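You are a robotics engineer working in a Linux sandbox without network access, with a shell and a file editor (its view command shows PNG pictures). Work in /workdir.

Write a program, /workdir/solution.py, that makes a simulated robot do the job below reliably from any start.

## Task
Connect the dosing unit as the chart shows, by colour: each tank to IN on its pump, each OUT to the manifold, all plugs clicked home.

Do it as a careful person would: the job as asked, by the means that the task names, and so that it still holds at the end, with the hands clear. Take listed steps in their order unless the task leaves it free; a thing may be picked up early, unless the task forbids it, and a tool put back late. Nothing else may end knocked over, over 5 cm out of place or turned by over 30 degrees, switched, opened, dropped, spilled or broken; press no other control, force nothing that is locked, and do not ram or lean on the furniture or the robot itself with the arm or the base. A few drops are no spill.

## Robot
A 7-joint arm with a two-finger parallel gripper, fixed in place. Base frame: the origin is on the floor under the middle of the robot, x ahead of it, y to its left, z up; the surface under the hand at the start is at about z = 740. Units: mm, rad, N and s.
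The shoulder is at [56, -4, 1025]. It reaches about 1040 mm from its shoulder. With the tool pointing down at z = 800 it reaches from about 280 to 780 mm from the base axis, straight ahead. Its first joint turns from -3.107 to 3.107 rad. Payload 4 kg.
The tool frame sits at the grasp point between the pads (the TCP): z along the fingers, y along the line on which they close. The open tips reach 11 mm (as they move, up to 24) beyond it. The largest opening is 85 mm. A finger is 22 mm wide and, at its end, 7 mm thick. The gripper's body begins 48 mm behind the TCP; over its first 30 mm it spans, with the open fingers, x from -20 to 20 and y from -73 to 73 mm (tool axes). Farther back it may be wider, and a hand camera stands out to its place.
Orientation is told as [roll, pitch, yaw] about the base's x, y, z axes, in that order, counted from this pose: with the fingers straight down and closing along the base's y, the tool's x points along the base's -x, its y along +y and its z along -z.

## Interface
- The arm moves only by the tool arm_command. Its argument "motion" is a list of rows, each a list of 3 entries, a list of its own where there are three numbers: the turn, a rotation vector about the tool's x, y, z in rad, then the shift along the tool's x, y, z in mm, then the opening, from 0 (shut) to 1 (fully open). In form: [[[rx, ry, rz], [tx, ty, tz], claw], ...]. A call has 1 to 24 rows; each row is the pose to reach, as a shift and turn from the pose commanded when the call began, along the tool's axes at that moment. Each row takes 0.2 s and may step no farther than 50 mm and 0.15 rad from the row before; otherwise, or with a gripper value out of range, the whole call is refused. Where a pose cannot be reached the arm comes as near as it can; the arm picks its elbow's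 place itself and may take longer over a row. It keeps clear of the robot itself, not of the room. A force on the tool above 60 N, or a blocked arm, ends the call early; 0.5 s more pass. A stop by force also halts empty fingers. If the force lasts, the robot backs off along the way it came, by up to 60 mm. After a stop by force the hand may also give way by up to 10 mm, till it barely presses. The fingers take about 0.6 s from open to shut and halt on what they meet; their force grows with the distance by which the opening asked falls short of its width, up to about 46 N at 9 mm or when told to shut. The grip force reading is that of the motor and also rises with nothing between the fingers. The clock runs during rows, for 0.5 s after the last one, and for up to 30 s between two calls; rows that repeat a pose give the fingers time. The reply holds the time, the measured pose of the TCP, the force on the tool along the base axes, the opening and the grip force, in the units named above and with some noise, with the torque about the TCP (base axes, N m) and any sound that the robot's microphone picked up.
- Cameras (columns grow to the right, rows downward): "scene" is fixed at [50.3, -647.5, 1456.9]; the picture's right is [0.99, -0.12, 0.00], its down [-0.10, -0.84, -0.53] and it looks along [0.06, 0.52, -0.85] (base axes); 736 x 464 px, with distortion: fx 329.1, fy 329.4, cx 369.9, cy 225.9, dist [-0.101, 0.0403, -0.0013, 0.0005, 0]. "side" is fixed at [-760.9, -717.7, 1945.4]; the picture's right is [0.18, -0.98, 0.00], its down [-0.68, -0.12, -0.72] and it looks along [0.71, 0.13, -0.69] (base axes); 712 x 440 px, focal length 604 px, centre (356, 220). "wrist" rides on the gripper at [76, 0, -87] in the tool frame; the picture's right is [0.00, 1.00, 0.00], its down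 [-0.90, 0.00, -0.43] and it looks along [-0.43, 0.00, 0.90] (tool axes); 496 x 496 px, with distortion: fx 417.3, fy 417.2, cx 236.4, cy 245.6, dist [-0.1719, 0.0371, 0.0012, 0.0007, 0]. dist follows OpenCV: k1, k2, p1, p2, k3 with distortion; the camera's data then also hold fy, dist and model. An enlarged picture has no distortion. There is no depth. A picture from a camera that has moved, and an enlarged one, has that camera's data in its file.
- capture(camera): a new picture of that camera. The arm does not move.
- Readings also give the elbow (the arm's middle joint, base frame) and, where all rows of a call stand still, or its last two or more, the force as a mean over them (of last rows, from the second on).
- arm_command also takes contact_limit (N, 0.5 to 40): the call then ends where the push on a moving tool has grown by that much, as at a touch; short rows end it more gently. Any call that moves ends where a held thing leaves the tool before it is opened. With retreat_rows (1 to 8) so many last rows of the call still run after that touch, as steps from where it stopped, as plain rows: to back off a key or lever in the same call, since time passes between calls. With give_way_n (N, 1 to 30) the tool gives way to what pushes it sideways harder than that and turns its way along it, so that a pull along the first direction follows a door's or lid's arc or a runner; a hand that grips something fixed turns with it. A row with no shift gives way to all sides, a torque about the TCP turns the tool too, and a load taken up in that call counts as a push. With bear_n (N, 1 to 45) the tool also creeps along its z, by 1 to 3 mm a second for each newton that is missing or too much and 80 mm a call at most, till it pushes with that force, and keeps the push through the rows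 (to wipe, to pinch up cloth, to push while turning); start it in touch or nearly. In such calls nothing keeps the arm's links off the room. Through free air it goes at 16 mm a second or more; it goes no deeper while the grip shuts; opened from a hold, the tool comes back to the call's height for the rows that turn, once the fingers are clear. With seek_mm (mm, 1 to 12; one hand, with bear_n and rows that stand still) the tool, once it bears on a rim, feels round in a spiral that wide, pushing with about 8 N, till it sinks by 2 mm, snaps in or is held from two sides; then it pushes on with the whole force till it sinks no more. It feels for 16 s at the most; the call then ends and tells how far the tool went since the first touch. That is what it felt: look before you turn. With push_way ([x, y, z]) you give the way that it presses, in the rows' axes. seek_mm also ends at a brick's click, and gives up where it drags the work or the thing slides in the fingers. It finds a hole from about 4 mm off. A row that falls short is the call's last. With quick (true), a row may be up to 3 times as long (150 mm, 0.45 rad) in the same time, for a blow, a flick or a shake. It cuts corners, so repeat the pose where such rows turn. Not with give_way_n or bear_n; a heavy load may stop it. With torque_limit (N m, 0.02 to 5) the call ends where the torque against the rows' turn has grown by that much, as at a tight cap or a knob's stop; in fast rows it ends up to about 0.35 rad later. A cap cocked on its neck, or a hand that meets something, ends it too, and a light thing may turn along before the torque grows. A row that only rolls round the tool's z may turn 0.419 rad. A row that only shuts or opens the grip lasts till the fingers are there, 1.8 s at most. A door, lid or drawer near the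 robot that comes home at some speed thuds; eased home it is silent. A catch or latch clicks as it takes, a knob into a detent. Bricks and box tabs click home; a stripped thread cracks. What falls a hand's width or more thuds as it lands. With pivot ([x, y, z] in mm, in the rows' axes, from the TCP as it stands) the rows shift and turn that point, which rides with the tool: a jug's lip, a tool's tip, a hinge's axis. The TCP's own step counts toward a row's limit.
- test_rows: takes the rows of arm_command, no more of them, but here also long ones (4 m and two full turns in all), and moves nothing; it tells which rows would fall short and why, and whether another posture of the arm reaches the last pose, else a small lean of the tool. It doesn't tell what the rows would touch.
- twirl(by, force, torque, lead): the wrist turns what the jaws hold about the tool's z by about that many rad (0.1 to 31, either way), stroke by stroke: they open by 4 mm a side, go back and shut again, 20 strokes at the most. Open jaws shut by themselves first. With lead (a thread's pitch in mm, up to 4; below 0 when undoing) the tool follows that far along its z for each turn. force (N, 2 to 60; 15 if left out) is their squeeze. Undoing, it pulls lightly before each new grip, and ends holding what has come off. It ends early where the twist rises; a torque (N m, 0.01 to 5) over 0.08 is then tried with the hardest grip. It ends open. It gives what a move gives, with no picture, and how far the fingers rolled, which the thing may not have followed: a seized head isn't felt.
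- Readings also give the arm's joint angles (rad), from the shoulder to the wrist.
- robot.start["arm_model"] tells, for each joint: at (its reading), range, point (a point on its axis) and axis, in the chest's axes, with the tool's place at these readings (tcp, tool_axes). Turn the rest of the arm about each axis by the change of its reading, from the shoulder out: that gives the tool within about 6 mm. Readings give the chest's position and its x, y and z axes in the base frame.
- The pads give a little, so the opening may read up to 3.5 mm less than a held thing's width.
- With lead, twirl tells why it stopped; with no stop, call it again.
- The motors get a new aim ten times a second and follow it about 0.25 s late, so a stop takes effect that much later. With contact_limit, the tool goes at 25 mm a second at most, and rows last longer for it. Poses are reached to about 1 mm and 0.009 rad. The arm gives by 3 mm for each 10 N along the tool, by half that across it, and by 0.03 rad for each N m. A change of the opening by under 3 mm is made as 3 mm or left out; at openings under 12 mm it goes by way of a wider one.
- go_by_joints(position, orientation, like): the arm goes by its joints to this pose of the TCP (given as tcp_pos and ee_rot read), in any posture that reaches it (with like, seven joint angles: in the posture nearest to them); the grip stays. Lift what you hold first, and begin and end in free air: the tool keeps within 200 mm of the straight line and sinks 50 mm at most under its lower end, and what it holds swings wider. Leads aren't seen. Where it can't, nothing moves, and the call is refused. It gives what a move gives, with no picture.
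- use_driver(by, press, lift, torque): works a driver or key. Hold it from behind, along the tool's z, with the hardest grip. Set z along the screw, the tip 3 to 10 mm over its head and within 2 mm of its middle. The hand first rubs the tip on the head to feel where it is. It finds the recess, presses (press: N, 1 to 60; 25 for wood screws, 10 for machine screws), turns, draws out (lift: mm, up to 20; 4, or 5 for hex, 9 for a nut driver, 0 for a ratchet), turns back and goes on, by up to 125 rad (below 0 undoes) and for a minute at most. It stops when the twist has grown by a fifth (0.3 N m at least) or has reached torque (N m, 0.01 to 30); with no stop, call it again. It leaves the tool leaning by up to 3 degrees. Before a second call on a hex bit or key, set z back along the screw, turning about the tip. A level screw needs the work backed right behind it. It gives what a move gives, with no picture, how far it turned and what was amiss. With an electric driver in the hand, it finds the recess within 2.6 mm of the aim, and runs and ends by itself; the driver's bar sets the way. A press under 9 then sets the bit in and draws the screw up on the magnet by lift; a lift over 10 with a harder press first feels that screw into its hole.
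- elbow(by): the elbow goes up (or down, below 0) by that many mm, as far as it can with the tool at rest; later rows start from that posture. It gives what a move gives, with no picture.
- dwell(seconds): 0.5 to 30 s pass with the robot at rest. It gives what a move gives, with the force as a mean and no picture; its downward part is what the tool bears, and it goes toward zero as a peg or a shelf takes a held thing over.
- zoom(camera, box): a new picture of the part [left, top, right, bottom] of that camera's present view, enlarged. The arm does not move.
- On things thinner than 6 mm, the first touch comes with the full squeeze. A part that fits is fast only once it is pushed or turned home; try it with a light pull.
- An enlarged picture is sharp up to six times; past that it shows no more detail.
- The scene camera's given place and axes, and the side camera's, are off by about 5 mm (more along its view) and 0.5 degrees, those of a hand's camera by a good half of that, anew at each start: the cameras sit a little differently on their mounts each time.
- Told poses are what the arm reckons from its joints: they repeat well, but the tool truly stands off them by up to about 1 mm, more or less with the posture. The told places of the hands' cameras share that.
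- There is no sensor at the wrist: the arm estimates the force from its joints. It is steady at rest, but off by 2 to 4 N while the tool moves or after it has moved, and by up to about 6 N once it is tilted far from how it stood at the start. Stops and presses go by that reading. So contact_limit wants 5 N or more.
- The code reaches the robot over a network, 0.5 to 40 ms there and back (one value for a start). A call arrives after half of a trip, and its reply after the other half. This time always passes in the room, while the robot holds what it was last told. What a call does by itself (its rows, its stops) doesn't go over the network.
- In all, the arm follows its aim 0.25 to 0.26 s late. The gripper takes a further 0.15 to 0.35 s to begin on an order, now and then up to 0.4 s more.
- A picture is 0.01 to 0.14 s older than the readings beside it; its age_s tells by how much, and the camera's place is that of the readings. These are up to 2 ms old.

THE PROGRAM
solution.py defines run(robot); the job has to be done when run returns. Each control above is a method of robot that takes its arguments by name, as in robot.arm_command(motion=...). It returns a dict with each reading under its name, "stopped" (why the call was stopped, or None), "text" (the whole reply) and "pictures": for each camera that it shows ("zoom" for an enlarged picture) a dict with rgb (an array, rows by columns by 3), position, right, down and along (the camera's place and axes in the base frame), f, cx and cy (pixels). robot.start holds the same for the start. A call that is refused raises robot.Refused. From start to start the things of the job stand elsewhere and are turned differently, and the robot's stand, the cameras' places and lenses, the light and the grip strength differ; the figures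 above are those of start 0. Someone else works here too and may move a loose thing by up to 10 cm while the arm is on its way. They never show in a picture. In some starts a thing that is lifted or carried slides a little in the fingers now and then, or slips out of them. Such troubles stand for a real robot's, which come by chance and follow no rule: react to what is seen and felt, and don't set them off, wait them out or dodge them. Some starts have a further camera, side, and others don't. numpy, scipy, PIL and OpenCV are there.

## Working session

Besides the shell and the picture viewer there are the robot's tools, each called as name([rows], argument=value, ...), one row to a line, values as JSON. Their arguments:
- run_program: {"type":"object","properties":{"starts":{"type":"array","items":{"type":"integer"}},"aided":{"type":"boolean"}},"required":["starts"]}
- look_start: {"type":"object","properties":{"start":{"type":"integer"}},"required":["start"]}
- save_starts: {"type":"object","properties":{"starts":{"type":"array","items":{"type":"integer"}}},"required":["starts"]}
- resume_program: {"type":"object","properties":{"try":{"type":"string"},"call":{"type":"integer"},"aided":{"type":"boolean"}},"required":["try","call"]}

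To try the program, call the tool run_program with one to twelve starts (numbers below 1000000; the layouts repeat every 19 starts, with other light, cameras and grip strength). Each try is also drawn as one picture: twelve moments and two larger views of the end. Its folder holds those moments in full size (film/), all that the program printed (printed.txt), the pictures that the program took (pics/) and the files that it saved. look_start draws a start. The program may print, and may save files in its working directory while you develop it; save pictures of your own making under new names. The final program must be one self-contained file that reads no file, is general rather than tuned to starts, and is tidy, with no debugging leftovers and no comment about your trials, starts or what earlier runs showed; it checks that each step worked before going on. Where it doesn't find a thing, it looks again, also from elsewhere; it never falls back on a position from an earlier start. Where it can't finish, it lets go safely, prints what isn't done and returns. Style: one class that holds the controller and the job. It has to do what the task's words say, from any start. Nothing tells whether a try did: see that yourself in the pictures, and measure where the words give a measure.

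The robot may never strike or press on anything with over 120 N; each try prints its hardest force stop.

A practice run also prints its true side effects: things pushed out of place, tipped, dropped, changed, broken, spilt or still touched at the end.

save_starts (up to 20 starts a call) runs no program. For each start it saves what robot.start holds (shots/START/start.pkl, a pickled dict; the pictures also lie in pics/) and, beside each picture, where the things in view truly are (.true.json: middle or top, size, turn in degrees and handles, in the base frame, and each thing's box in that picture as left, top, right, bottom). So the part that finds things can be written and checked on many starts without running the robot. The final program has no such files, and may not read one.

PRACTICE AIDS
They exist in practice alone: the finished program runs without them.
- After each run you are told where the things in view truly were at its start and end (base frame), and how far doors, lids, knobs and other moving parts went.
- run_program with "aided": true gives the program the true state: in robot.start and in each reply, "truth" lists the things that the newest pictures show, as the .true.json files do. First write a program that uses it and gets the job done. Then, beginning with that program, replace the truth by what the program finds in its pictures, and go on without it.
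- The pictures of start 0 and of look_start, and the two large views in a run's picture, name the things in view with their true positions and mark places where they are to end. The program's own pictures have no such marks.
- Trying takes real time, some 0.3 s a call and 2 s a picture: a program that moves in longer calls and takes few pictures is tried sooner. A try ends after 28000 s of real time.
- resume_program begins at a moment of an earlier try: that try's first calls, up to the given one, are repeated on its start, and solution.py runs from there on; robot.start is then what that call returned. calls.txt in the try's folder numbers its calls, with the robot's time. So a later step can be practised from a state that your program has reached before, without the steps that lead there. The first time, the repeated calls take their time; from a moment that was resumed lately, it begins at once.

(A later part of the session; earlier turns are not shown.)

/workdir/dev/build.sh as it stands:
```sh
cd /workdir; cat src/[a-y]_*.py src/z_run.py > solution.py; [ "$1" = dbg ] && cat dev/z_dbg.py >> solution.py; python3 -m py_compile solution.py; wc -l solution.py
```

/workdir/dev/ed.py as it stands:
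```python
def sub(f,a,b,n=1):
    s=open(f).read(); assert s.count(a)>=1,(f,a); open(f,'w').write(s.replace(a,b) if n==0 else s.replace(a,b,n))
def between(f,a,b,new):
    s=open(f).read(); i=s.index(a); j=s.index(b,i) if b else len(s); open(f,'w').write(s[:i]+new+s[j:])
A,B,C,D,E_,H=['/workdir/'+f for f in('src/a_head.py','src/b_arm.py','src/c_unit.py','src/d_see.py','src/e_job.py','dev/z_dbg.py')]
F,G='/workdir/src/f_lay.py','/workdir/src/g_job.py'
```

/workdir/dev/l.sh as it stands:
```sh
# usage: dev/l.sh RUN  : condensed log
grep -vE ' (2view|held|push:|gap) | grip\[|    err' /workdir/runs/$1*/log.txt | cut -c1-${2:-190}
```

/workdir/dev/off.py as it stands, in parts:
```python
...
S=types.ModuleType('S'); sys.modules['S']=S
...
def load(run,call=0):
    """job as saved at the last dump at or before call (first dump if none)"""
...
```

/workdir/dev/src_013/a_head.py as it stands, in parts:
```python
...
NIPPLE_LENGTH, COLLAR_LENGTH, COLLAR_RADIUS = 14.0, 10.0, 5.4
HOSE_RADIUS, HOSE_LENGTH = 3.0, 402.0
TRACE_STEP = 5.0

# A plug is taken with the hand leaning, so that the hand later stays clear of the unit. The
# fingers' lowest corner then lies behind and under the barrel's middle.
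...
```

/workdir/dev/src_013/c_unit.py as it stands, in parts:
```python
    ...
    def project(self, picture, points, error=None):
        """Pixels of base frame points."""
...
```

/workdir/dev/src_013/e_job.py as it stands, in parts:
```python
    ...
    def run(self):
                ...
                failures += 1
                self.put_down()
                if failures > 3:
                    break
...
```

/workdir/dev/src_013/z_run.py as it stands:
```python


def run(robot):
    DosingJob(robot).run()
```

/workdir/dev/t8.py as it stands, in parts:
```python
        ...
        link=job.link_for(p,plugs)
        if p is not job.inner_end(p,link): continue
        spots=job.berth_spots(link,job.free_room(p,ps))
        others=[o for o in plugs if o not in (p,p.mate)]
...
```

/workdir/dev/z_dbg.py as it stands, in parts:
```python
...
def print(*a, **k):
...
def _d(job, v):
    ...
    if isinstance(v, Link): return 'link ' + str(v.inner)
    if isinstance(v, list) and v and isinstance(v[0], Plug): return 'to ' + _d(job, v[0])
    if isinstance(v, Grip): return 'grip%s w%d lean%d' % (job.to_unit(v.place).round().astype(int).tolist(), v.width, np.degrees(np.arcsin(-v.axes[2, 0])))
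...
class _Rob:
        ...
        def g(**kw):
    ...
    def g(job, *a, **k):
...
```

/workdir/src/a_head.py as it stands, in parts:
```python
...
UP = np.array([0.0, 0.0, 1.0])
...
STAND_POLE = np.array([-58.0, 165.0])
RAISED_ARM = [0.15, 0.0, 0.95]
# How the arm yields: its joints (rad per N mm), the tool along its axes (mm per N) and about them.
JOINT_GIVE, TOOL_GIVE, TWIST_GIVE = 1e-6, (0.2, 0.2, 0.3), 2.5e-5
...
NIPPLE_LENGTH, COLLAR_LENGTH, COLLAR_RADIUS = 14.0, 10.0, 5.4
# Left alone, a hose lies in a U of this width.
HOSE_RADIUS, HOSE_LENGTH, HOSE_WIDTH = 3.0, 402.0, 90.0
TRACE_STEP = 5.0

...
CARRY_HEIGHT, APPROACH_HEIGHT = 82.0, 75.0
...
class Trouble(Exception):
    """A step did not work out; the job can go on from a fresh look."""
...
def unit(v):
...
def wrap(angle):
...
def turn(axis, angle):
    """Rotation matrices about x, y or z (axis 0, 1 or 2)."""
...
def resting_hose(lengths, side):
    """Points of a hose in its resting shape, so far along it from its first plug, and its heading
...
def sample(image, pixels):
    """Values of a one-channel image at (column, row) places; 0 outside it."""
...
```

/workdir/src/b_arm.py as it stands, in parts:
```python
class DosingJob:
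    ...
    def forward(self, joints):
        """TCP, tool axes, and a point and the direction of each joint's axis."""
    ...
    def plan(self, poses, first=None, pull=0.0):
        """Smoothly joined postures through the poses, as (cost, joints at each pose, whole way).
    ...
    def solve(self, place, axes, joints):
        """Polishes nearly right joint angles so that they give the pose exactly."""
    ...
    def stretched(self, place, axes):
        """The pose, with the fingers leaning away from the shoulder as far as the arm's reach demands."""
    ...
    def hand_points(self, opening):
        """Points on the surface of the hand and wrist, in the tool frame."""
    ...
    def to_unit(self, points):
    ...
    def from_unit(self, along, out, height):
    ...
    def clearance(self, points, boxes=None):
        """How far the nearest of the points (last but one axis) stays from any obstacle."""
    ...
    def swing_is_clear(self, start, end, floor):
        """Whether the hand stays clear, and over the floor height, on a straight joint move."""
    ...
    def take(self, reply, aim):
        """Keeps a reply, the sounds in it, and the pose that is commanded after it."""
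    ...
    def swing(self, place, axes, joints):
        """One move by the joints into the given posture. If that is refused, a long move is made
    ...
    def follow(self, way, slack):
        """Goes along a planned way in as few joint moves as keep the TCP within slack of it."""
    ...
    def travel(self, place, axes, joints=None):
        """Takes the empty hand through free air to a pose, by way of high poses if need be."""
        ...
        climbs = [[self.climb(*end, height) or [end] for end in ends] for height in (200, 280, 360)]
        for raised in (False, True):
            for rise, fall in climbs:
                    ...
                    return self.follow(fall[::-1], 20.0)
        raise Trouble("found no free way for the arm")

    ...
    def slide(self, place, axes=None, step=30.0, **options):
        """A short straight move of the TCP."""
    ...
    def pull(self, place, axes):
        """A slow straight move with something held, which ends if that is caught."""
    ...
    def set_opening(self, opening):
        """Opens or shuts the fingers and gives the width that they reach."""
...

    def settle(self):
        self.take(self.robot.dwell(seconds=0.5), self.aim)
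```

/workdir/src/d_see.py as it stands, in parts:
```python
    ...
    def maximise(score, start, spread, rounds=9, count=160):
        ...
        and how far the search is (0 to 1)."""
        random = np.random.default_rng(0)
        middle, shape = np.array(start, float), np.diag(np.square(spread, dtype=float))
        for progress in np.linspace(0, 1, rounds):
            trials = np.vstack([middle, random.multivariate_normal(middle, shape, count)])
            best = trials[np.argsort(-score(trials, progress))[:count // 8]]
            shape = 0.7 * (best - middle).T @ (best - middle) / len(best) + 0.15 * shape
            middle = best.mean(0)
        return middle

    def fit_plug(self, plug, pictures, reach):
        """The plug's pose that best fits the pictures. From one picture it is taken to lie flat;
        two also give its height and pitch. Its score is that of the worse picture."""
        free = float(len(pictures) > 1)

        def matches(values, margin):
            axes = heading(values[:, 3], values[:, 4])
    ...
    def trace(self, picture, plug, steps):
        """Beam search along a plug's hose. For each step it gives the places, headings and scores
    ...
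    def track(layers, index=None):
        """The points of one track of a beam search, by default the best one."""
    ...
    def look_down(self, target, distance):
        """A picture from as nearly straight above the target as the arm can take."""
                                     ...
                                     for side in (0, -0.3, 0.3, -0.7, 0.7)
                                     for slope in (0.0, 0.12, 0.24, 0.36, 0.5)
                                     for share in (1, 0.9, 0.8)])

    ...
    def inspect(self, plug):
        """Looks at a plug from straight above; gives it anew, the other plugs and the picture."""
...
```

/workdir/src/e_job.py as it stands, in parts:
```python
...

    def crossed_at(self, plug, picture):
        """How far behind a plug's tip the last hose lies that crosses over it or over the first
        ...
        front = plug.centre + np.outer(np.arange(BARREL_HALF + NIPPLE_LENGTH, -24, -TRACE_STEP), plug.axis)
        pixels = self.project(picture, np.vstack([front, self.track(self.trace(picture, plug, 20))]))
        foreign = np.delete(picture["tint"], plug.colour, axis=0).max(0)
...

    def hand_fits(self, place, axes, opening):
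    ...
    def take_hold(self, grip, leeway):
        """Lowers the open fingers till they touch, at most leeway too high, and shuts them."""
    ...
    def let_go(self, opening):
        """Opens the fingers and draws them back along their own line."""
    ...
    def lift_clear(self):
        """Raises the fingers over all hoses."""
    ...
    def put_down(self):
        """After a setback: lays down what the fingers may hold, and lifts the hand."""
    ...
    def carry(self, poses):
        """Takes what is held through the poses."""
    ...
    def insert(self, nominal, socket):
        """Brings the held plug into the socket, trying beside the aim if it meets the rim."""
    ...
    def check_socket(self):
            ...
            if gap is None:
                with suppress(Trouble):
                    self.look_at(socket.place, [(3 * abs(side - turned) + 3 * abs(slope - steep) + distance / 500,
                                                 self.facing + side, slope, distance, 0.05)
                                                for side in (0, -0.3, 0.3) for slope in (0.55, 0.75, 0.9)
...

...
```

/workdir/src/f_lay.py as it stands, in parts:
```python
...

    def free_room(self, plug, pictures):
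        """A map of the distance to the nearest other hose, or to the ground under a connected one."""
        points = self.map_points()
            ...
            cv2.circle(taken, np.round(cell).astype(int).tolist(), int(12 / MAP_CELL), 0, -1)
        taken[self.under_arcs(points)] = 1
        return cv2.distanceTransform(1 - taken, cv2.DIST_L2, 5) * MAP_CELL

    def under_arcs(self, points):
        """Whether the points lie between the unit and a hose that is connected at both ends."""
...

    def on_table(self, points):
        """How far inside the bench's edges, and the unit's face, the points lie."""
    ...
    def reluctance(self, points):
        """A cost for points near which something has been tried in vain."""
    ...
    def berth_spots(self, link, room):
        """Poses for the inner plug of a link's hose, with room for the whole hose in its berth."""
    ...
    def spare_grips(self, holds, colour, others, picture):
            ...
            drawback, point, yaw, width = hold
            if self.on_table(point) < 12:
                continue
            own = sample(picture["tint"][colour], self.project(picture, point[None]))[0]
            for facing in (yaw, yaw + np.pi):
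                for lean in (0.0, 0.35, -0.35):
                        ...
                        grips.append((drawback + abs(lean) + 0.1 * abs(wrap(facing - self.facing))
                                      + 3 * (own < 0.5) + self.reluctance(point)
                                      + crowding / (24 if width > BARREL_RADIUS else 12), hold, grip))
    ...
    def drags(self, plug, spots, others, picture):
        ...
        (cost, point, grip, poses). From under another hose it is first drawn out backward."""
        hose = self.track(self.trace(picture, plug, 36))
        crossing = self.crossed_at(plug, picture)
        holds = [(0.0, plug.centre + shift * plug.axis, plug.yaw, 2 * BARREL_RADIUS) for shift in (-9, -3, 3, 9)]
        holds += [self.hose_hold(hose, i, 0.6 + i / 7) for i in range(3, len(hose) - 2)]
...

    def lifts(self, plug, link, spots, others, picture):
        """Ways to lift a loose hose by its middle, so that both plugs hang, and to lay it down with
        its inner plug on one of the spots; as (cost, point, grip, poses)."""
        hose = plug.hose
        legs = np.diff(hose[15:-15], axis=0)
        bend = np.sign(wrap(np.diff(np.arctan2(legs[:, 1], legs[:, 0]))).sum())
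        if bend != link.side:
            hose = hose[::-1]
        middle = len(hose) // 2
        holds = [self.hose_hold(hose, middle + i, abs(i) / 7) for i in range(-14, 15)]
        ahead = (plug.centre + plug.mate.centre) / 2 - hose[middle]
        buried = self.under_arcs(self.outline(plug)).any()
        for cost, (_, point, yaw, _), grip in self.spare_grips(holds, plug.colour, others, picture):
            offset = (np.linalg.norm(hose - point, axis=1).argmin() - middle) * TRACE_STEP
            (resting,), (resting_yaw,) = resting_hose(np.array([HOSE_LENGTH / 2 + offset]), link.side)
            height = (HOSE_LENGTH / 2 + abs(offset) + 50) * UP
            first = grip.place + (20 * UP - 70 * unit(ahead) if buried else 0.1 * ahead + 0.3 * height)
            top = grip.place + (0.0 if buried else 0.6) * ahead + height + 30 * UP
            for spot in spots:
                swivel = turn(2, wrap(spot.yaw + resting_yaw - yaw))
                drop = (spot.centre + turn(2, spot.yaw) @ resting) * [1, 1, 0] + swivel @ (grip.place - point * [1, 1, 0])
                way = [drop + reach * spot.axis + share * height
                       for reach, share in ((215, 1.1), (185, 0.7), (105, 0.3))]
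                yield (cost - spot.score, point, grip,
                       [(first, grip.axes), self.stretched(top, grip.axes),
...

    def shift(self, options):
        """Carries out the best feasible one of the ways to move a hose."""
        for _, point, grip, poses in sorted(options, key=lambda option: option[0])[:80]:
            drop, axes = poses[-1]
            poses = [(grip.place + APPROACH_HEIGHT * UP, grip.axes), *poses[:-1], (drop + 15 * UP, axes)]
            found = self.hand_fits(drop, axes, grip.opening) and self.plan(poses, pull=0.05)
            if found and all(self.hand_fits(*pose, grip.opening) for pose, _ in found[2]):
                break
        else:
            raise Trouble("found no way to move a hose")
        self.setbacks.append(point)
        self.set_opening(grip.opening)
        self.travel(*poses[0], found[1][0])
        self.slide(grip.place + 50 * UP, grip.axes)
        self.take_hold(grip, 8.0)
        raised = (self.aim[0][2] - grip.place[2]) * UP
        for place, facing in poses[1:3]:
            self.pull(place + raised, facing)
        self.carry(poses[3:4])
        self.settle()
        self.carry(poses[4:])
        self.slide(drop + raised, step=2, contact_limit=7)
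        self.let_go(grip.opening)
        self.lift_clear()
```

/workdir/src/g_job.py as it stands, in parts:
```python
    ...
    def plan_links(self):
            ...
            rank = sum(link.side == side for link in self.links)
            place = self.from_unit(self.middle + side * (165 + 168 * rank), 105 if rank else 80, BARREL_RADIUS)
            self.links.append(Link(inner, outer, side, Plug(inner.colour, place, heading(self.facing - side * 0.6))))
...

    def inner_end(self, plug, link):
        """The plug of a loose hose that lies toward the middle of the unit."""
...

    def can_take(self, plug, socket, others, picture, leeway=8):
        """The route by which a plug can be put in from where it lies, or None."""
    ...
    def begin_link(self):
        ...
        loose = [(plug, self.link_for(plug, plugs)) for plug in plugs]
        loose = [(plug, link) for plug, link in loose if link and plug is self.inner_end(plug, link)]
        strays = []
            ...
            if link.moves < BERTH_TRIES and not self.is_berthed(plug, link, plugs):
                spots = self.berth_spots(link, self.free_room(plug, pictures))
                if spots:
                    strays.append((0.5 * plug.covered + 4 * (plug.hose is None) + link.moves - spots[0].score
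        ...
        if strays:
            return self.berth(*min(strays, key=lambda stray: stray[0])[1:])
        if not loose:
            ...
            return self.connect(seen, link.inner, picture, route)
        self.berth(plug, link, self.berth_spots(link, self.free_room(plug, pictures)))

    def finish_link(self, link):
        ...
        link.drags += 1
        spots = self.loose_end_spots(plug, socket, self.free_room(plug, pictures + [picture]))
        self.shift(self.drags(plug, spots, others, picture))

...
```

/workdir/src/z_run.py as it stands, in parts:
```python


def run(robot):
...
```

View /workdir/dev/v.png

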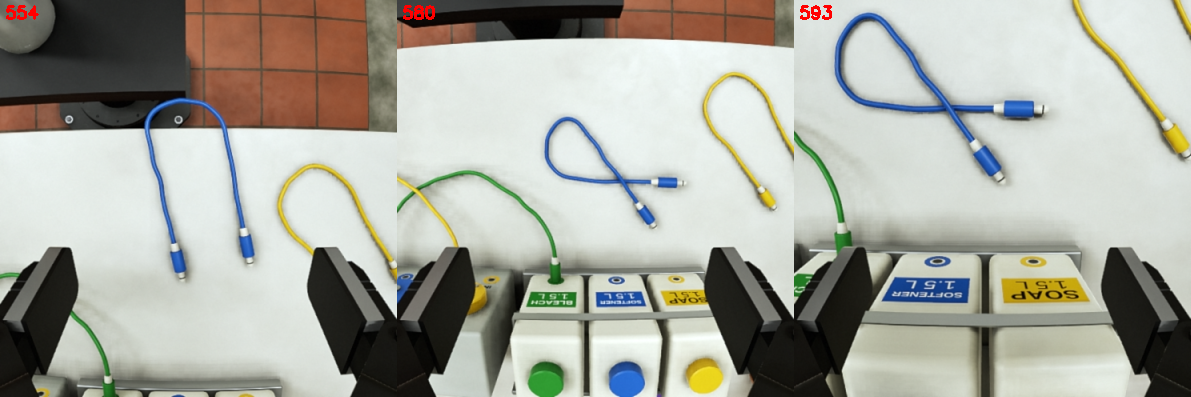

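```bash
cd /workdir; cat > dev/fe.py <<'EOF'
# where do free ends land, given where the hose lay
import sys,glob,re
rows=[]
for f in sorted(glob.glob('/workdir/runs/'+sys.argv[1]+'*/log.txt')):
    L=open(f).read().split('\n'); last=''
    for i,l in enumerate(L):
        if ' survey ' in l and len(l.split())>5: last=l
        m=re.search(r' connect (\w)\[(-?\d+), (\d+), \d+\]/(-?\d+)°>(-?\d+) s\S+ (.*)',l)
        if m:
            o=min(re.findall(m[1]+r'(-?\d+)/(\d+)',last),key=lambda p:abs(int(p[0])-int(m[5])))
            nx=next((re.search(r'\w\[(-?\d+), (\d+), \d+\]/(-?\d+)°>S',x) for x in L[i+1:] if re.search(r'°>S',x) and 'loose_end ' not in x),None)
            j=next((k for k in range(i+1,len(L)) if '°>S' in L[k] and 'loose_end ' not in L[k]),None)
            rows.append((m[6],f.split('start')[1][:-8],'inner %s/%s %s° outer %s/%s -> %s %s'%(m[2],m[3],m[4],*o,nx and '%s/%s %s°'%nx.groups(),'DRAG' if j and 'spots' in L[j] else '')))
for r in sorted(rows): print(*r)
EOF
python3 dev/fe.py 015
cat > /tmp/t.py <<'EOF'
import sys; sys.path.insert(0,'/workdir/dev')
from off import *
for run,call,tg in (('runs/015_start61',918,(738,112)),('runs/015_start62',843,(-212,118))):
    job,_=load(run,call); job.state=dict(job.state); job.state['joint angles']=job.last_joints
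    p,R=job.forward(job.last_joints)[:2]; job.state['tcp_pos']=p; job.state['ee_rot']=S.Rotation.from_matrix(R@S.DOWN_POSE).as_euler('xyz')
    print(run,'base',job.to_unit(np.zeros(3)),'at',job.to_unit(p),job.last_joints,job.lengths)
    for d in (330,420):
        def tr(place,axes,joints): print('  travel',job.to_unit(place),joints); raise S.Trouble('x')
        job.travel=tr
        try: job.look_down(job.from_unit(*tg,8),d)
        except S.Trouble as e: print(d,e)
EOF
python3 /tmp/t.py
```

```text
blue IN 58 inner 43/89 36° outer 12/139 -> 317/30 53° DRAG
blue IN 59 inner 35/104 33° outer -71/197 -> 168/134 54° 
blue IN 60 inner 24/96 35° outer -36/148 -> 184/117 49° 
blue IN 61 inner 26/109 37° outer -70/191 -> 170/128 53° 
blue IN 62 inner 32/104 33° outer -78/204 -> 203/111 43° DRAG
blue IN 63 inner 33/102 33° outer -77/200 -> 169/136 54° 
blue OUT 59 inner 668/98 -32° outer 771/170 -> 626/140 -59° 
blue OUT 60 inner 741/93 -13° outer 828/114 -> 613/114 -50° 
blue OUT 62 inner 659/97 -30° outer 770/166 -> 634/144 -60° 
blue OUT 63 inner 695/222 13° outer 782/201 -> 584/115 -46° 
green IN 58 inner 220/48 35° outer 185/86 -> 310/95 36° 
green IN 59 inner 257/92 -1° outer 193/79 -> 270/113 48° 
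green IN 60 inner 222/66 17° outer 190/75 -> 304/91 37° 
green IN 61 inner 280/55 9° outer 167/99 -> 267/109 47° 
green IN 62 inner 262/56 10° outer 159/101 -> 273/106 44° 
green IN 63 inner 190/78 37° outer 145/104 -> 248/124 54° 
green OUT 59 inner 894/125 -45° outer 977/224 -> 672/107 -40° 
green OUT 60 inner 938/119 -38° outer 1018/167 -> 687/121 -44° 
green OUT 63 inner 878/105 -14° outer 987/130 -> 730/133 -57° 
yellow IN 59 inner -188/140 56° outer -249/198 -> 114/110 42° DRAG
yellow IN 60 inner -126/97 27° outer -208/170 -> 101/120 46° 
yellow OUT 58 inner 537/89 -42° outer 600/144 -> 527/138 -60° 
yellow OUT 59 inner 523/79 -35° outer 581/108 -> 523/117 -52° 
yellow OUT 60 inner 511/73 -47° outer 574/127 -> 536/118 -63° 
yellow OUT 61 inner 537/89 -41° outer 596/143 -> 532/137 -59° 
yellow OUT 62 inner 537/79 -41° outer 604/138 -> 529/137 -58° 
yellow OUT 63 inner 534/89 -41° outer 601/148 -> 530/143 -60° 
runs/015_start61 base [ 295.68  659.81 -740.78] at [-162.25  259.95  363.61] [ 1.63  0.79 -0.63  0.58  0.6   1.78  1.99] [420.74 314.37 309.5 ]
  travel [738.05 123.64 233.42] [ 0.09  0.97 -0.2   0.54  0.22  1.72 -2.54]
  travel [741.48 123.11 233.42] [ 0.09  0.96 -0.2   0.58  0.24  1.68 -2.25]
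  travel [738.05 150.54 230.41] [-0.02  0.8  -0.23  0.91  0.15  1.44 -2.51]
330 x
  travel [738.05 182.25 314.64] [-0.05  0.72 -0.23  0.79  0.14  1.63 -2.47]
  travel [738.05 135.05 280.04] [ 0.08  0.96 -0.19  0.42  0.22  1.86 -2.51]
  travel [758.8  179.09 314.64] [-0.06  0.78 -0.22  0.68  0.14  1.69 -2.14]
420 x
runs/015_start62 base [ 445.24  660.38 -740.93] at [468.47 244.8  393.94] [ 0.25  0.46 -1.01  1.2  -2.84 -1.88 -0.4 ] [420.73 314.36 309.5 ]
330 found no place to look from
420 found no place to look from
```

```bash
cd /workdir; cat > /tmp/t.py <<'EOF'
import sys; sys.path.insert(0,'/workdir/dev')
from off import *
for run,call,tg in (('runs/015_start61',918,(738,112)),):
    job,_=load(run,call); job.state=dict(job.state); job.state['joint angles']=job.last_joints
    p,R=job.forward(job.last_joints)[:2]; job.state['tcp_pos']=p; job.state['ee_rot']=S.Rotation.from_matrix(R@S.DOWN_POSE).as_euler('xyz')
    f=job.swing_is_clear
    def sic(a,b,floor):
        r=f(a,b,floor); shape=job.hand_points(job.opening)
        fr=[job.forward(a+t*(b-a)) for t in np.linspace(0,1,20)]
        h=np.array([shape@x[1].T+x[0] for x in fr]); g=job.clearance(h)
        print(r,a,b,'gap',g.min().round(),g.argmin(),job.to_unit(fr[g.argmin()][0]).round(),'pole',min(np.linalg.norm(x[2][3,:2]-S.STAND_POLE) for x in fr).round(), 'low',(h[...,2].min()-job.bench).round()); return r
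    job.swing_is_clear=sic
    job.swing=lambda *a: sys.exit()
    t=job.travel
    def tr(*a):
        try: t(*a)
        except S.Trouble: sys.exit()
    job.travel=tr
    job.look_down(job.from_unit(*tg,8),330)
EOF
python3 /tmp/t.py
```

```text
False [ 1.63  0.79 -0.63  0.58  0.6   1.78  1.99] [ 0.08  0.98 -0.2   0.53  0.22  1.72 -2.54] gap 6.0 14 [495.   6. 266.] pole 170.0 low 222.0
False [ 1.62  0.78 -0.64  0.6   0.6   1.78  1.99] [ 0.11  0.97 -0.1   0.53  0.14  1.72 -2.51] gap 8.0 14 [495.   8. 266.] pole 169.0 low 222.0
False [ 1.62  0.78 -0.64  0.6   0.6   1.78  1.99] [ 0.07  0.88 -0.1   0.58  0.08  1.69 -2.49] gap 7.0 12 [387.  -5. 309.] pole 169.0 low 269.0
False [ 1.62  0.78 -0.64  0.6   0.6   1.78  1.99] [ 0.08  0.98 -0.2   0.53  0.22  1.72 -2.54] gap 8.0 14 [495.   8. 267.] pole 169.0 low 222.0
False [ 1.62  0.78 -0.64  0.6   0.6   1.78  1.99] [1.62 0.15 0.   0.95 0.6  1.78 1.99] gap 219.0 6 [-79. 234. 446.] pole 116.0 low 356.0
False [ 1.62  0.78 -0.64  0.6   0.6   1.78  1.99] [1.62 0.15 0.   0.95 0.6  1.78 1.99] gap 219.0 6 [-79. 234. 446.] pole 116.0 low 356.0
False [ 1.62  0.78 -0.64  0.6   0.6   1.78  1.99] [1.62 0.15 0.   0.95 0.6  1.78 1.99] gap 219.0 6 [-79. 234. 446.] pole 116.0 low 356.0
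```

```bash
cd /workdir; python3 - <<'EOF'
import sys; sys.path.insert(0,'/workdir/dev')
from ed import *
sub(A,'RAISED_ARM = [0.15, 0.0, 0.95]\n','# The range of joints 2 to 4 within which the arm is drawn in and high.\nRAISED_ARM = ([0.15, -0.5, 0.6], [0.6, 0.5, 1.4])\n')
between(B,'''        for raised in (False, True):''','''        raise Trouble("found no free way''','''        random = np.random.default_rng(0)
        for shares in [()] + [(0.5,)] * 6 + [(0.0, 1.0), (0.25, 0.75)] * 6:
            for rise, fall in climbs:
                first, last = rise[-1][1], self.solve(*fall[-1][0], fall[-1][1])
                vias = [first + share * (last - first) for share in shares]
                for via in vias:
                    via[1:4] = random.uniform(*RAISED_ARM)
                chain = [first, *vias, last]
                if all(self.swing_is_clear(a, b, floor + 40) for a, b in zip(chain, chain[1:])):
                    self.follow(rise, 20.0)
                    for via in vias:
                        self.swing(*self.forward(via)[:2], via)
                    self.swing(*fall[-1][0], last)
                    return self.follow(fall[::-1], 20.0)
''')
sub(D,'for slope in (0.0, 0.12, 0.24, 0.36, 0.5)','for slope in (0.0, 0.12, 0.24, 0.36, 0.5, 0.65, 0.8)')
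# crossing over a longer trace
sub(E_,'def crossed_at(self, plug, picture):','def crossed_at(self, plug, picture, steps=20):')
sub(E_,'self.trace(picture, plug, 20))]))','self.trace(picture, plug, steps))]))')
sub(F,'''    def free_room(self, plug, pictures):
        """A map of the distance to the nearest other hose, or to the ground under a connected one."""''','''    def free_room(self, plug, link, pictures):
        """A map of the distance to the nearest other hose, or to the ground under an earlier link."""''')
sub(F,'taken[self.under_arcs(points)] = 1','taken[self.under_arcs(points, link)] = 1')
between(F,'    def under_arcs(','    def on_table(','''    def under_arcs(self, points, before=None):
        """Whether the points lie between the unit and a hose that is connected, or that will be
        before the given link is."""
        along, out, _ = np.moveaxis(self.to_unit(points), -1, 0)
        inside = np.zeros(along.shape, bool)
        for i, link in enumerate(self.links):
            if link.ends_in == 2 or before in self.links[i + 1:]:
                a, b = self.to_unit(np.array([link.inner.place, link.outer.place]))[:, 0]
                bulge = 0.42 * np.sqrt(max(HOSE_LENGTH ** 2 - (b - a) ** 2, 1.0))
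                inside |= np.hypot((2 * along - a - b) / (b - a), np.maximum(0, out - 38) / bulge) < 1
        return inside

''')
sub(F,'''            if self.on_table(point) < 12:
                continue
            own = sample(picture["tint"][colour], self.project(picture, point[None]))[0]
''','''            if self.on_table(point) < 12 or sample(picture["tint"][colour], self.project(picture, point[None])) < 0.4:
                continue
''')
sub(F,'''+ 3 * (own < 0.5) + self.reluctance(point)''','''+ 1.5 * self.under_arcs(point) + self.reluctance(point)''')
sub(F,'''        hose = self.track(self.trace(picture, plug, 36))
        crossing = self.crossed_at(plug, picture)
''','''        hose = self.track(self.trace(picture, plug, 40))
        crossing = self.crossed_at(plug, picture, 30)
''')
between(F,'    def lifts(','    def shift(','''    def lifts(self, plug, link, spots, others, picture):
        """Ways to lift a loose hose by its middle, so that both plugs hang, and to lay it down with
        this plug on one of the spots; as (cost, point, grip, poses). The hand comes down on an arc
        round the plugs, which keeps the hose stretched."""
        hose, middle = plug.hose, len(plug.hose) // 2
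        holds = [self.hose_hold(hose, middle + i, abs(i) / 5) for i in range(-14, 15)]
        ahead = (plug.centre + plug.mate.centre) / 2 - hose[middle]
        buried = self.under_arcs(self.outline(plug)).any()
        for cost, (_, point, yaw, _), grip in self.spare_grips(holds, plug.colour, others, picture):
            offset = (np.linalg.norm(hose - point, axis=1).argmin() - middle) * TRACE_STEP
            (resting,), (resting_yaw,) = resting_hose(np.array([HOSE_LENGTH / 2 + offset]), link.side)
            hang = HANGING_LENGTH + abs(offset)
            first = grip.place + (20 * UP - 70 * unit(ahead) if buried else 0.1 * ahead + 0.35 * hang * UP)
            top = grip.place + (0.0 if buried else 0.6) * ahead + (hang + 60) * UP
            for spot in spots:
                swivel = turn(2, wrap(spot.yaw + resting_yaw - yaw))
                drop = (spot.centre + turn(2, spot.yaw) @ resting) * [1, 1, 0] + swivel @ (grip.place - point * [1, 1, 0])
                way = [drop + reach * HANGING_LENGTH * spot.axis + height * hang * UP
                       for reach, height in ((1.04, 1.25), (0.98, 0.98), (0.55, 0.84), (0.17, 0.5))]
                yield (cost - spot.score, point, grip,
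                       [(first, grip.axes), self.stretched(top, grip.axes),
                        *(self.stretched(place, swivel @ grip.axes) for place in way), (drop, swivel @ grip.axes)])

''')
between(F,'    def shift(',None,'''    def shift(self, options):
        """Carries out the best feasible one of the ways to move a hose; tells whether there was one."""
        for _, point, grip, poses in sorted(options, key=lambda option: option[0])[:80]:
            drop, axes = poses[-1]
            poses = [(grip.place + APPROACH_HEIGHT * UP, grip.axes), *poses[:-1], (drop + 15 * UP, axes)]
            found = self.hand_fits(drop, axes, grip.opening) and self.plan(poses, pull=0.05)
            if found and all(self.hand_fits(*pose, grip.opening) for pose, _ in found[2]):
                break
        else:
            return False
        self.setbacks.append(point)
        self.set_opening(grip.opening)
        self.travel(*poses[0], found[1][0])
        self.slide(grip.place + 50 * UP, grip.axes)
        self.take_hold(grip, 8.0)
        raised = (self.aim[0][2] - grip.place[2]) * UP
        for place, facing in poses[1:3]:
            self.pull(place + raised, facing)
        self.carry(poses[3:4])
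        self.settle(2.0)
        self.carry(poses[4:])
        self.slide(drop + raised, step=2, contact_limit=7)
        self.let_go(grip.opening)
        self.lift_clear()
        return True

''')
sub(B,'''    def settle(self):
        self.take(self.robot.dwell(seconds=0.5), self.aim)''','''    def settle(self, seconds=0.5):
        self.take(self.robot.dwell(seconds=seconds), self.aim)''')
sub(A,'''# Left alone, a hose lies in a U of this width.
HOSE_RADIUS, HOSE_LENGTH, HOSE_WIDTH = 3.0, 402.0, 90.0
''','''HOSE_RADIUS, HOSE_LENGTH = 3.0, 402.0
# Left alone, a hose lies in a U of this width; held by its middle, it hangs this far.
HOSE_WIDTH, HANGING_LENGTH = 90.0, 225.0
''')
sub(G,'(165 + 168 * rank)','(155 + 150 * rank)')
between(G,'    def inner_end(','    def can_take(','''    def is_inner(self, plug, link):
        """Whether a plug of a loose hose is the one for the link's inner socket: from it, the hose
        bends toward the link's side."""
        if plug.hose is None:
            return link.side * ((plug.mate or plug).centre - plug.centre) @ self.unit_axes[:, 0] >= 0
        legs = np.diff(plug.hose[15:-15], axis=0)
        return link.side * wrap(np.diff(np.arctan2(legs[:, 1], legs[:, 0]))).sum() > 0

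    def is_berthed(self, plug, link, plugs):
        """Whether a hose, given by its inner plug, lies in its berth and clear of the others."""
        if plug.hose is None:
            return False
        outline = self.outline(plug)
        others = [self.outline(other) for other in plugs if other not in (plug, plug.mate)]
        return (abs((plug.centre - link.berth.centre) @ self.unit_axes[:, 0]) < 80
                and self.on_table(outline).min() > 0 and not self.under_arcs(outline, link).any()
                and all(cdist(outline, other).min() > 8 for other in others))

    def berth(self, plug, link, spots, plugs):
        """Moves a loose hose, given by its inner plug, to one of the spots of its berth."""
        link.moves += 1
        self.expected += [spot.centre for spot in spots[:1]]
        if plug.hose is not None:
            picture = self.look_down(plug.hose[len(plug.hose) // 2], 360)
            others = [other for other in plugs if other not in (plug, plug.mate)]
            if self.shift(self.lifts(plug, link, spots, others, picture)):
                return
        plug, others, picture = self.inspect(plug)
        if not self.shift(self.drags(plug, spots, others, picture)):
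            raise Trouble("found no way to move a loose hose")

''')
sub(G,'link and plug is self.inner_end(plug, link)]','link and self.is_inner(plug, link)]')
sub(G,'self.free_room(plug, pictures))\n                if spots','self.free_room(plug, link, pictures))\n                if spots')
sub(G,'key=lambda stray: stray[0])[1:])','key=lambda stray: stray[0])[1:], plugs)')
sub(G,'self.berth(plug, link, self.berth_spots(link, self.free_room(plug, pictures)))','self.berth(plug, link, self.berth_spots(link, self.free_room(plug, link, pictures)), plugs)')
sub(G,'''self.free_room(plug, pictures + [picture]))
        self.shift(self.drags(plug, spots, others, picture))''','''self.free_room(plug, link, pictures + [picture]))
        if not self.shift(self.drags(plug, spots, others, picture)):
            raise Trouble(f"found no way to move the plug for {socket}")''')
sub(G,'''                self.put_down()
''','''                with suppress(Trouble):
                    self.put_down()
''')
sub(H,"if isinstance(v, list) and v and isinstance(v[0], Plug): return 'to ' + _d(job, v[0])","if isinstance(v, list) and v and isinstance(v[0], Plug) and v[0].score <= 0: return 'to ' + _d(job, v[0])")
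sub('/workdir/dev/t8.py','p is not job.inner_end(p,link)','not job.is_inner(p,link)')
sub('/workdir/dev/t8.py','job.free_room(p,ps)','job.free_room(p,link,ps)')
EOF
timeout 550 python3 dev/t8.py runs/015_start58 runs/015_start62; python3 /tmp/t.py | tail -3
```

```text
runs/015_start58 base [294. 559.] facing -0 5
   b [ 89. 180.] blue IN spot [42. 95.] {}
   y [313. 103.] yellow IN spot [-98. 105.] {}
   y [422.  73.] yellow OUT spot [532.  90.] {}
   g [488. 179.] green IN spot [222.  60.] {}
   g [572.  97.] green OUT spot [812. 105.] {}
   b [749.  84.] blue OUT spot [692. 105.] {}
runs/015_start62 base [445. 660.] facing 45 6
   b [681. 106.] blue OUT spot [673. 105.] {'ok': 80}
   g [538.  52.] green OUT spot [873. 105.] {'ok': 80}
   b [ 94. 115.] blue IN spot [ 53. 105.] {}
   y [333.  56.] yellow OUT spot [503.  80.] {}
   g [383.  89.] green IN spot [263.  70.] {}
True [ 1.62  0.78 -0.64  0.6   0.6   1.78  1.99] [ 0.86  0.44 -0.23  0.63  0.37  1.75 -0.26] gap 130.0 18 [286.  63. 527.] pole 169.0 low 356.0
True [ 0.86  0.44 -0.23  0.63  0.37  1.75 -0.26] [ 0.11  0.97 -0.1   0.53  0.14  1.72 -2.51] gap 45.0 10 [540.  37. 382.] pole 240.0 low 222.0
True [ 1.63  0.79 -0.63  0.58  0.6   1.78  1.99] [ 1.63  0.79 -0.64  0.58  0.6   1.78  1.99] gap 235.0 0 [-162.  260.  364.] pole 170.0 low 351.0
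```

```bash
cd /workdir; sh dev/build.sh dbg
```

```text
1810 solution.py
```

run_program(starts=[64,65,66,67,68,69,70,71])

```text
start 64: the program ran to its end; ended at 2031 s after 900 calls; force stops 0; side effects: none; picture: runs/016_start64/film.png
truly, at the start (base frame, mm): blue hose middle [59.0, 498.0, 746.0]; blue hose plug middle [74.0, 627.0, 748.0], turned -25.0 degrees; blue hose plug middle [130.0, 597.0, 749.0], turned -16.0 degrees; yellow hose middle [65.0, 532.0, 748.0]; yellow hose plug middle [142.0, 640.0, 749.0], turned -54.0 degrees; yellow hose plug middle [190.0, 559.0, 748.0], turned -57.0 degrees; green hose middle [241.0, 329.0, 744.0]; green hose plug middle [288.0, 450.0, 748.0], turned -41.0 degrees; green hose plug middle [356.0, 390.0, 748.0], turned -40.0 degrees; yellow hose middle [323.0, 315.0, 746.0]; yellow hose plug middle [348.0, 441.0, 748.0], turned -31.0 degrees; yellow hose plug middle [424.0, 398.0, 748.0], turned -31.0 degrees; green hose middle [375.0, 174.0, 744.0]; green hose plug middle [391.0, 303.0, 748.0], turned -27.0 degrees; green hose plug middle [471.0, 262.0, 748.0], turned -27.0 degrees; blue hose middle [557.0, 112.0, 744.0]
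truly, at the end (base frame, mm): blue hose middle [201.0, 574.0, 771.0]; blue hose plug middle [172.0, 744.0, 785.0], turned -45.0 degrees; blue hose plug middle [371.0, 546.0, 785.0], turned -45.0 degrees; yellow hose middle [-124.0, 705.0, 744.0]; yellow hose plug middle [-208.0, 809.0, 748.0], turned 21.0 degrees; yellow hose plug middle [-118.0, 832.0, 748.0], turned 20.0 degrees; green hose middle [267.0, 510.0, 763.0]; green hose plug middle [236.0, 680.0, 785.0], turned -43.0 degrees; green hose plug middle [437.0, 479.0, 785.0], turned -46.0 degrees; yellow hose middle [366.0, 410.0, 767.0]; yellow hose plug middle [338.0, 578.0, 785.0], turned -44.0 degrees; yellow hose plug middle [536.0, 381.0, 785.0], turned -46.0 degrees; green hose middle [351.0, 184.0, 751.0]; green hose plug middle [227.0, 155.0, 714.0], turned 72.0 degrees; green hose plug middle [250.0, 276.0, 749.0], turned 69.0 degrees; blue hose middle [302.0, 328.0, 759.0]
END t2031 cpu 232 filled 7 home 7

start 65: the program ran to its end; ended at 2754 s after 1227 calls; force stops 2, the hardest at 73 N; side effects: dose yellow0 a on the floor; dose yellow0 b on the floor; picture: runs/016_start65/film.png
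truly, at the start (base frame, mm): blue hose middle [340.0, 344.0, 744.0]; blue hose plug middle [468.0, 322.0, 748.0], turned -120.0 degrees; blue hose plug middle [423.0, 244.0, 748.0], turned -120.0 degrees; yellow hose middle [385.0, 28.0, 744.0]; yellow hose plug middle [518.0, 55.0, 748.0], turned -97.0 degrees; yellow hose plug middle [493.0, -33.0, 748.0], turned -96.0 degrees; green hose middle [368.0, 62.0, 746.0]; green hose plug middle [492.0, 100.0, 748.0], turned -93.0 degrees; green hose plug middle [489.0, 13.0, 748.0], turned -93.0 degrees; yellow hose middle [313.0, -203.0, 745.0]; yellow hose plug middle [401.0, -109.0, 748.0], turned -63.0 degrees; yellow hose plug middle [438.0, -181.0, 749.0], turned -59.0 degrees; green hose middle [324.0, -245.0, 746.0]; green hose plug middle [458.0, -255.0, 748.0], turned -116.0 degrees; green hose plug middle [401.0, -358.0, 748.0], turned -126.0 degrees; blue hose middle [319.0, -519.0, 744.0]
truly, at the end (base frame, mm): blue hose middle [340.0, 344.0, 744.0]; blue hose plug middle [468.0, 322.0, 748.0], turned -120.0 degrees; blue hose plug middle [423.0, 244.0, 748.0], turned -120.0 degrees; yellow hose middle [492.0, 580.0, 5.0]; yellow hose plug middle [536.0, 716.0, 9.0], turned -179.0 degrees; yellow hose plug middle [405.0, 682.0, 9.0], turned -164.0 degrees; green hose middle [455.0, -43.0, 766.0]; green hose plug middle [547.0, 115.0, 785.0], turned -89.0 degrees; green hose plug middle [544.0, -170.0, 784.0], turned -90.0 degrees; yellow hose middle [400.0, -133.0, 777.0]; yellow hose plug middle [309.0, -132.0, 749.0], turned 10.0 degrees; yellow hose plug middle [546.0, -29.0, 785.0], turned 88.0 degrees; green hose middle [383.0, -465.0, 744.0]; green hose plug middle [485.0, -535.0, 748.0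], turned -143.0 degrees; green hose plug middle [459.0, -559.0, 748.0], turned -121.0 degrees; blue hose middle [350.0, -306.0, 744.0]
END t2754 cpu 373 filled 3 home 3

start 66: the program ran to its end; ended at 2304 s after 1078 calls; force stops 0; side effects: none; picture: runs/016_start66/film.png
truly, at the start (base frame, mm): blue hose middle [254.0, 406.0, 744.0]; blue hose plug middle [382.0, 385.0, 748.0], turned -120.0 degrees; blue hose plug middle [337.0, 307.0, 748.0], turned -120.0 degrees; yellow hose middle [381.0, 201.0, 744.0]; yellow hose plug middle [470.0, 296.0, 748.0], turned -63.0 degrees; yellow hose plug middle [510.0, 216.0, 748.0], turned -63.0 degrees; green hose middle [302.0, 60.0, 746.0]; green hose plug middle [422.0, 115.0, 748.0], turned -84.0 degrees; green hose plug middle [426.0, 24.0, 748.0], turned -86.0 degrees; yellow hose middle [359.0, -11.0, 744.0]; yellow hose plug middle [436.0, 100.0, 748.0], turned -57.0 degrees; yellow hose plug middle [499.0, -19.0, 748.0], turned -74.0 degrees; green hose middle [372.0, -141.0, 744.0]; green hose plug middle [501.0, -152.0, 748.0], turned -115.0 degrees; green hose plug middle [463.0, -234.0, 748.0], turned -115.0 degrees; blue hose middle [306.0, -389.0, 744.0]
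truly, at the end (base frame, mm): blue hose middle [448.0, 164.0, 769.0]; blue hose plug middle [548.0, 305.0, 785.0], turned -89.0 degrees; blue hose plug middle [548.0, 24.0, 785.0], turned -91.0 degrees; yellow hose middle [447.0, 256.0, 769.0]; yellow hose plug middle [548.0, 395.0, 785.0], turned -90.0 degrees; yellow hose plug middle [548.0, 118.0, 785.0], turned -90.0 degrees; green hose middle [450.0, 72.0, 763.0]; green hose plug middle [548.0, 215.0, 785.0], turned -88.0 degrees; green hose plug middle [548.0, -70.0, 785.0], turned -91.0 degrees; yellow hose middle [449.0, -69.0, 766.0]; yellow hose plug middle [548.0, 70.0, 785.0], turned -89.0 degrees; yellow hose plug middle [548.0, -209.0, 785.0], turned -91.0 degrees; green hose middle [435.0, -218.0, 765.0]; green hose plug middle [548.0, -117.0, 785.0], turned -90.0 degrees; green hose plug middle [548.0, -320.0, 785.0], turned -90.0 degrees; blue hose middle [440.0, -143.0, 765.0]
END t2304 cpu 174 filled 12 home 12

start 67: the program ran to its end; ended at 1577 s after 864 calls; force stops 0; side effects: none; picture: runs/016_start67/film.png
truly, at the start (base frame, mm): blue hose middle [-32.0, 561.0, 744.0]; blue hose plug middle [23.0, 678.0, 748.0], turned -45.0 degrees; blue hose plug middle [86.0, 615.0, 748.0], turned -45.0 degrees; yellow hose middle [57.0, 471.0, 744.0]; yellow hose plug middle [152.0, 559.0, 748.0], turned -67.0 degrees; yellow hose plug middle [187.0, 476.0, 748.0], turned -67.0 degrees; green hose middle [262.0, 284.0, 744.0]; green hose plug middle [303.0, 409.0, 748.0], turned -37.0 degrees; green hose plug middle [371.0, 352.0, 748.0], turned -38.0 degrees; yellow hose middle [301.0, 348.0, 750.0]; yellow hose plug middle [308.0, 478.0, 748.0], turned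 -23.0 degrees; yellow hose plug middle [393.0, 441.0, 748.0], turned -25.0 degrees; green hose middle [383.0, 255.0, 744.0]; green hose plug middle [449.0, 371.0, 748.0], turned -48.0 degrees; green hose plug middle [502.0, 298.0, 748.0], turned -47.0 degrees; blue hose middle [484.0, 163.0, 744.0]
truly, at the end (base frame, mm): blue hose middle [233.0, 542.0, 771.0]; blue hose plug middle [207.0, 709.0, 785.0], turned -44.0 degrees; blue hose plug middle [406.0, 510.0, 785.0], turned -47.0 degrees; yellow hose middle [170.0, 603.0, 772.0]; yellow hose plug middle [144.0, 773.0, 785.0], turned -44.0 degrees; yellow hose plug middle [340.0, 577.0, 785.0], turned -46.0 degrees; green hose middle [303.0, 475.0, 763.0]; green hose plug middle [271.0, 644.0, 785.0], turned -43.0 degrees; green hose plug middle [472.0, 444.0, 785.0], turned -46.0 degrees; yellow hose middle [402.0, 374.0, 766.0]; yellow hose plug middle [373.0, 543.0, 785.0], turned -44.0 degrees; yellow hose plug middle [571.0, 345.0, 785.0], turned -46.0 degrees; green hose middle [497.0, 259.0, 765.0]; green hose plug middle [506.0, 410.0, 785.0], turned -45.0 degrees; green hose plug middle [649.0, 267.0, 785.0], turned -45.0 degrees; blue hose middle [448.0, 317.0, 765.0]
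END t1576 cpu 123 filled 12 home 12

start 68: the program ran to its end; ended at 1973 s after 946 calls; force stops 0; side effects: none; picture: runs/016_start68/film.png
truly, at the start (base frame, mm): blue hose middle [344.0, 495.0, 744.0]; blue hose plug middle [473.0, 513.0, 748.0], turned -102.0 degrees; blue hose plug middle [453.0, 425.0, 748.0], turned -102.0 degrees; yellow hose middle [322.0, 259.0, 744.0]; yellow hose plug middle [409.0, 355.0, 748.0], turned -63.0 degrees; yellow hose plug middle [451.0, 275.0, 748.0], turned -63.0 degrees; green hose middle [334.0, 149.0, 744.0]; green hose plug middle [453.0, 207.0, 748.0], turned -83.0 degrees; green hose plug middle [458.0, 124.0, 748.0], turned -79.0 degrees; yellow hose middle [282.0, -22.0, 744.0]; yellow hose plug middle [399.0, -21.0, 748.0], turned -115.0 degrees; yellow hose plug middle [397.0, -90.0, 748.0], turned -104.0 degrees; green hose middle [411.0, -94.0, 748.0]; green hose plug middle [481.0, 14.0, 749.0], turned -55.0 degrees; green hose plug middle [535.0, -52.0, 748.0], turned -51.0 degrees; blue hose middle [329.0, -249.0, 744.0]
truly, at the end (base frame, mm): blue hose middle [448.0, 264.0, 769.0]; blue hose plug middle [548.0, 405.0, 785.0], turned -89.0 degrees; blue hose plug middle [548.0, 124.0, 785.0], turned -91.0 degrees; yellow hose middle [446.0, 357.0, 770.0]; yellow hose plug middle [548.0, 495.0, 785.0], turned -90.0 degrees; yellow hose plug middle [547.0, 218.0, 785.0], turned -91.0 degrees; green hose middle [450.0, 173.0, 763.0]; green hose plug middle [548.0, 315.0, 785.0], turned -89.0 degrees; green hose plug middle [547.0, 30.0, 785.0], turned -92.0 degrees; yellow hose middle [448.0, 31.0, 766.0]; yellow hose plug middle [547.0, 170.0, 785.0],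 turned -88.0 degrees; yellow hose plug middle [548.0, -110.0, 785.0], turned -91.0 degrees; green hose middle [435.0, -118.0, 766.0]; green hose plug middle [548.0, -17.0, 785.0], turned -90.0 degrees; green hose plug middle [548.0, -220.0, 785.0], turned -90.0 degrees; blue hose middle [440.0, -42.0, 765.0]
END t1973 cpu 127 filled 12 home 12

start 69: the program ran to its end; ended at 2993 s after 1533 calls; force stops 10, the hardest at 80 N; side effects: none; picture: runs/016_start69/film.png
truly, at the start (base frame, mm): blue hose middle [420.0, 229.0, 744.0]; blue hose plug middle [522.0, 311.0, 748.0], turned -71.0 degrees; blue hose plug middle [550.0, 226.0, 748.0], turned -71.0 degrees; yellow hose middle [340.0, 158.0, 746.0]; yellow hose plug middle [470.0, 155.0, 749.0], turned -111.0 degrees; yellow hose plug middle [439.0, 74.0, 748.0], turned -112.0 degrees; green hose middle [419.0, 8.0, 748.0]; green hose plug middle [523.0, 91.0, 748.0], turned -75.0 degrees; green hose plug middle [545.0, 5.0, 748.0], turned -75.0 degrees; yellow hose middle [345.0, -166.0, 746.0]; yellow hose plug middle [475.0, -130.0, 748.0], turned -94.0 degrees; yellow hose plug middle [456.0, -236.0, 754.0], turned -102.0 degrees; green hose middle [402.0, -245.0, 744.0]; green hose plug middle [526.0, -288.0, 748.0], turned -129.0 degrees; green hose plug middle [468.0, -357.0, 748.0], turned -129.0 degrees; blue hose middle [455.0, -468.0, 744.0]
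truly, at the end (base frame, mm): blue hose middle [499.0, 66.0, 783.0]; blue hose plug middle [598.0, 205.0, 785.0], turned -89.0 degrees; blue hose plug middle [597.0, -76.0, 785.0], turned -92.0 degrees; yellow hose middle [496.0, 157.0, 776.0]; yellow hose plug middle [598.0, 295.0, 785.0], turned -90.0 degrees; yellow hose plug middle [598.0, 18.0, 785.0], turned -92.0 degrees; green hose middle [501.0, -27.0, 763.0]; green hose plug middle [598.0, 115.0, 785.0], turned -87.0 degrees; green hose plug middle [598.0, -170.0, 784.0], turned -90.0 degrees; yellow hose middle [500.0, -161.0, 777.0]; yellow hose plug middle [597.0, -30.0, 784.0], turned -89.0 degrees; yellow hose plug middle [597.0, -309.0, 785.0], turned -91.0 degrees; green hose middle [485.0, -317.0, 768.0]; green hose plug middle [598.0, -217.0, 785.0], turned -90.0 degrees; green hose plug middle [598.0, -420.0, 785.0], turned -90.0 degrees; blue hose middle [490.0, -242.0, 769.0]
END t2993 cpu 211 filled 12 home 12

start 70: the program ran to its end; ended at 1920 s after 946 calls; force stops 0; side effects: none; picture: runs/016_start70/film.png
truly, at the start (base frame, mm): blue hose middle [421.0, 365.0, 744.0]; blue hose plug middle [551.0, 372.0, 748.0], turned -107.0 degrees; blue hose plug middle [525.0, 286.0, 748.0], turned -107.0 degrees; yellow hose middle [329.0, 104.0, 744.0]; yellow hose plug middle [416.0, 201.0, 748.0], turned -61.0 degrees; yellow hose plug middle [455.0, 125.0, 748.0], turned -60.0 degrees; green hose middle [340.0, -97.0, 744.0]; green hose plug middle [436.0, 4.0, 748.0], turned -62.0 degrees; green hose plug middle [473.0, -115.0, 748.0], turned -75.0 degrees; yellow hose middle [328.0, -18.0, 750.0]; yellow hose plug middle [465.0, -4.0, 759.0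], turned -104.0 degrees; yellow hose plug middle [423.0, -108.0, 748.0], turned -110.0 degrees; green hose middle [323.0, -288.0, 744.0]; green hose plug middle [427.0, -212.0, 748.0], turned -73.0 degrees; green hose plug middle [448.0, -280.0, 748.0], turned -65.0 degrees; blue hose middle [318.0, -488.0, 745.0]
truly, at the end (base frame, mm): blue hose middle [498.0, 114.0, 769.0]; blue hose plug middle [598.0, 255.0, 785.0], turned -89.0 degrees; blue hose plug middle [598.0, -26.0, 785.0], turned -91.0 degrees; yellow hose middle [496.0, 206.0, 769.0]; yellow hose plug middle [596.0, 345.0, 785.0], turned -90.0 degrees; yellow hose plug middle [598.0, 68.0, 785.0], turned -90.0 degrees; green hose middle [500.0, 22.0, 763.0]; green hose plug middle [598.0, 165.0, 785.0], turned -89.0 degrees; green hose plug middle [598.0, -120.0, 785.0], turned -91.0 degrees; yellow hose middle [498.0, -119.0, 766.0]; yellow hose plug middle [598.0, 20.0, 785.0], turned -88.0 degrees; yellow hose plug middle [598.0, -260.0, 785.0], turned -90.0 degrees; green hose middle [485.0, -267.0, 767.0]; green hose plug middle [598.0, -167.0, 785.0], turned -90.0 degrees; green hose plug middle [598.0, -370.0, 785.0], turned -90.0 degrees; blue hose middle [491.0, -194.0, 769.0]
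END t1920 cpu 137 filled 12 home 12

start 71: the program ran to its end; ended at 2195 s after 1025 calls; force stops 0; side effects: none; picture: runs/016_start71/film.png
truly, at the start (base frame, mm): blue hose middle [410.0, 430.0, 744.0]; blue hose plug middle [538.0, 449.0, 748.0], turned -102.0 degrees; blue hose plug middle [520.0, 361.0, 748.0], turned -102.0 degrees; yellow hose middle [304.0, 167.0, 744.0]; yellow hose plug middle [437.0, 164.0, 748.0], turned -109.0 degrees; yellow hose plug middle [399.0, 87.0, 748.0], turned -108.0 degrees; green hose middle [436.0, 71.0, 744.0]; green hose plug middle [548.0, 137.0, 748.0], turned -80.0 degrees; green hose plug middle [564.0, 49.0, 748.0], turned -79.0 degrees; yellow hose middle [390.0, 6.0, 746.0]; yellow hose plug middle [491.0, 81.0, 748.0], turned -75.0 degrees; yellow hose plug middle [521.0, 5.0, 748.0], turned -72.0 degrees; green hose middle [366.0, -225.0, 744.0]; green hose plug middle [482.0, -166.0, 748.0], turned -83.0 degrees; green hose plug middle [493.0, -255.0, 748.0], turned -83.0 degrees; blue hose middle [474.0, -441.0, 744.0]
truly, at the end (base frame, mm): blue hose middle [498.0, 163.0, 769.0]; blue hose plug middle [598.0, 305.0, 785.0], turned -88.0 degrees; blue hose plug middle [598.0, 24.0, 785.0], turned -91.0 degrees; yellow hose middle [496.0, 257.0, 770.0]; yellow hose plug middle [597.0, 395.0, 785.0], turned -90.0 degrees; yellow hose plug middle [598.0, 118.0, 785.0], turned -91.0 degrees; green hose middle [499.0, 72.0, 763.0]; green hose plug middle [597.0, 215.0, 785.0], turned -88.0 degrees; green hose plug middle [597.0, -70.0, 785.0], turned -92.0 degrees; yellow hose middle [499.0, -69.0, 766.0]; yellow hose plug middle [598.0, 70.0, 785.0], turned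 -89.0 degrees; yellow hose plug middle [598.0, -210.0, 785.0], turned -91.0 degrees; green hose middle [485.0, -218.0, 765.0]; green hose plug middle [598.0, -117.0, 785.0], turned -89.0 degrees; green hose plug middle [598.0, -320.0, 785.0], turned -90.0 degrees; blue hose middle [490.0, -143.0, 765.0]
END t2195 cpu 195 filled 12 home 12
```

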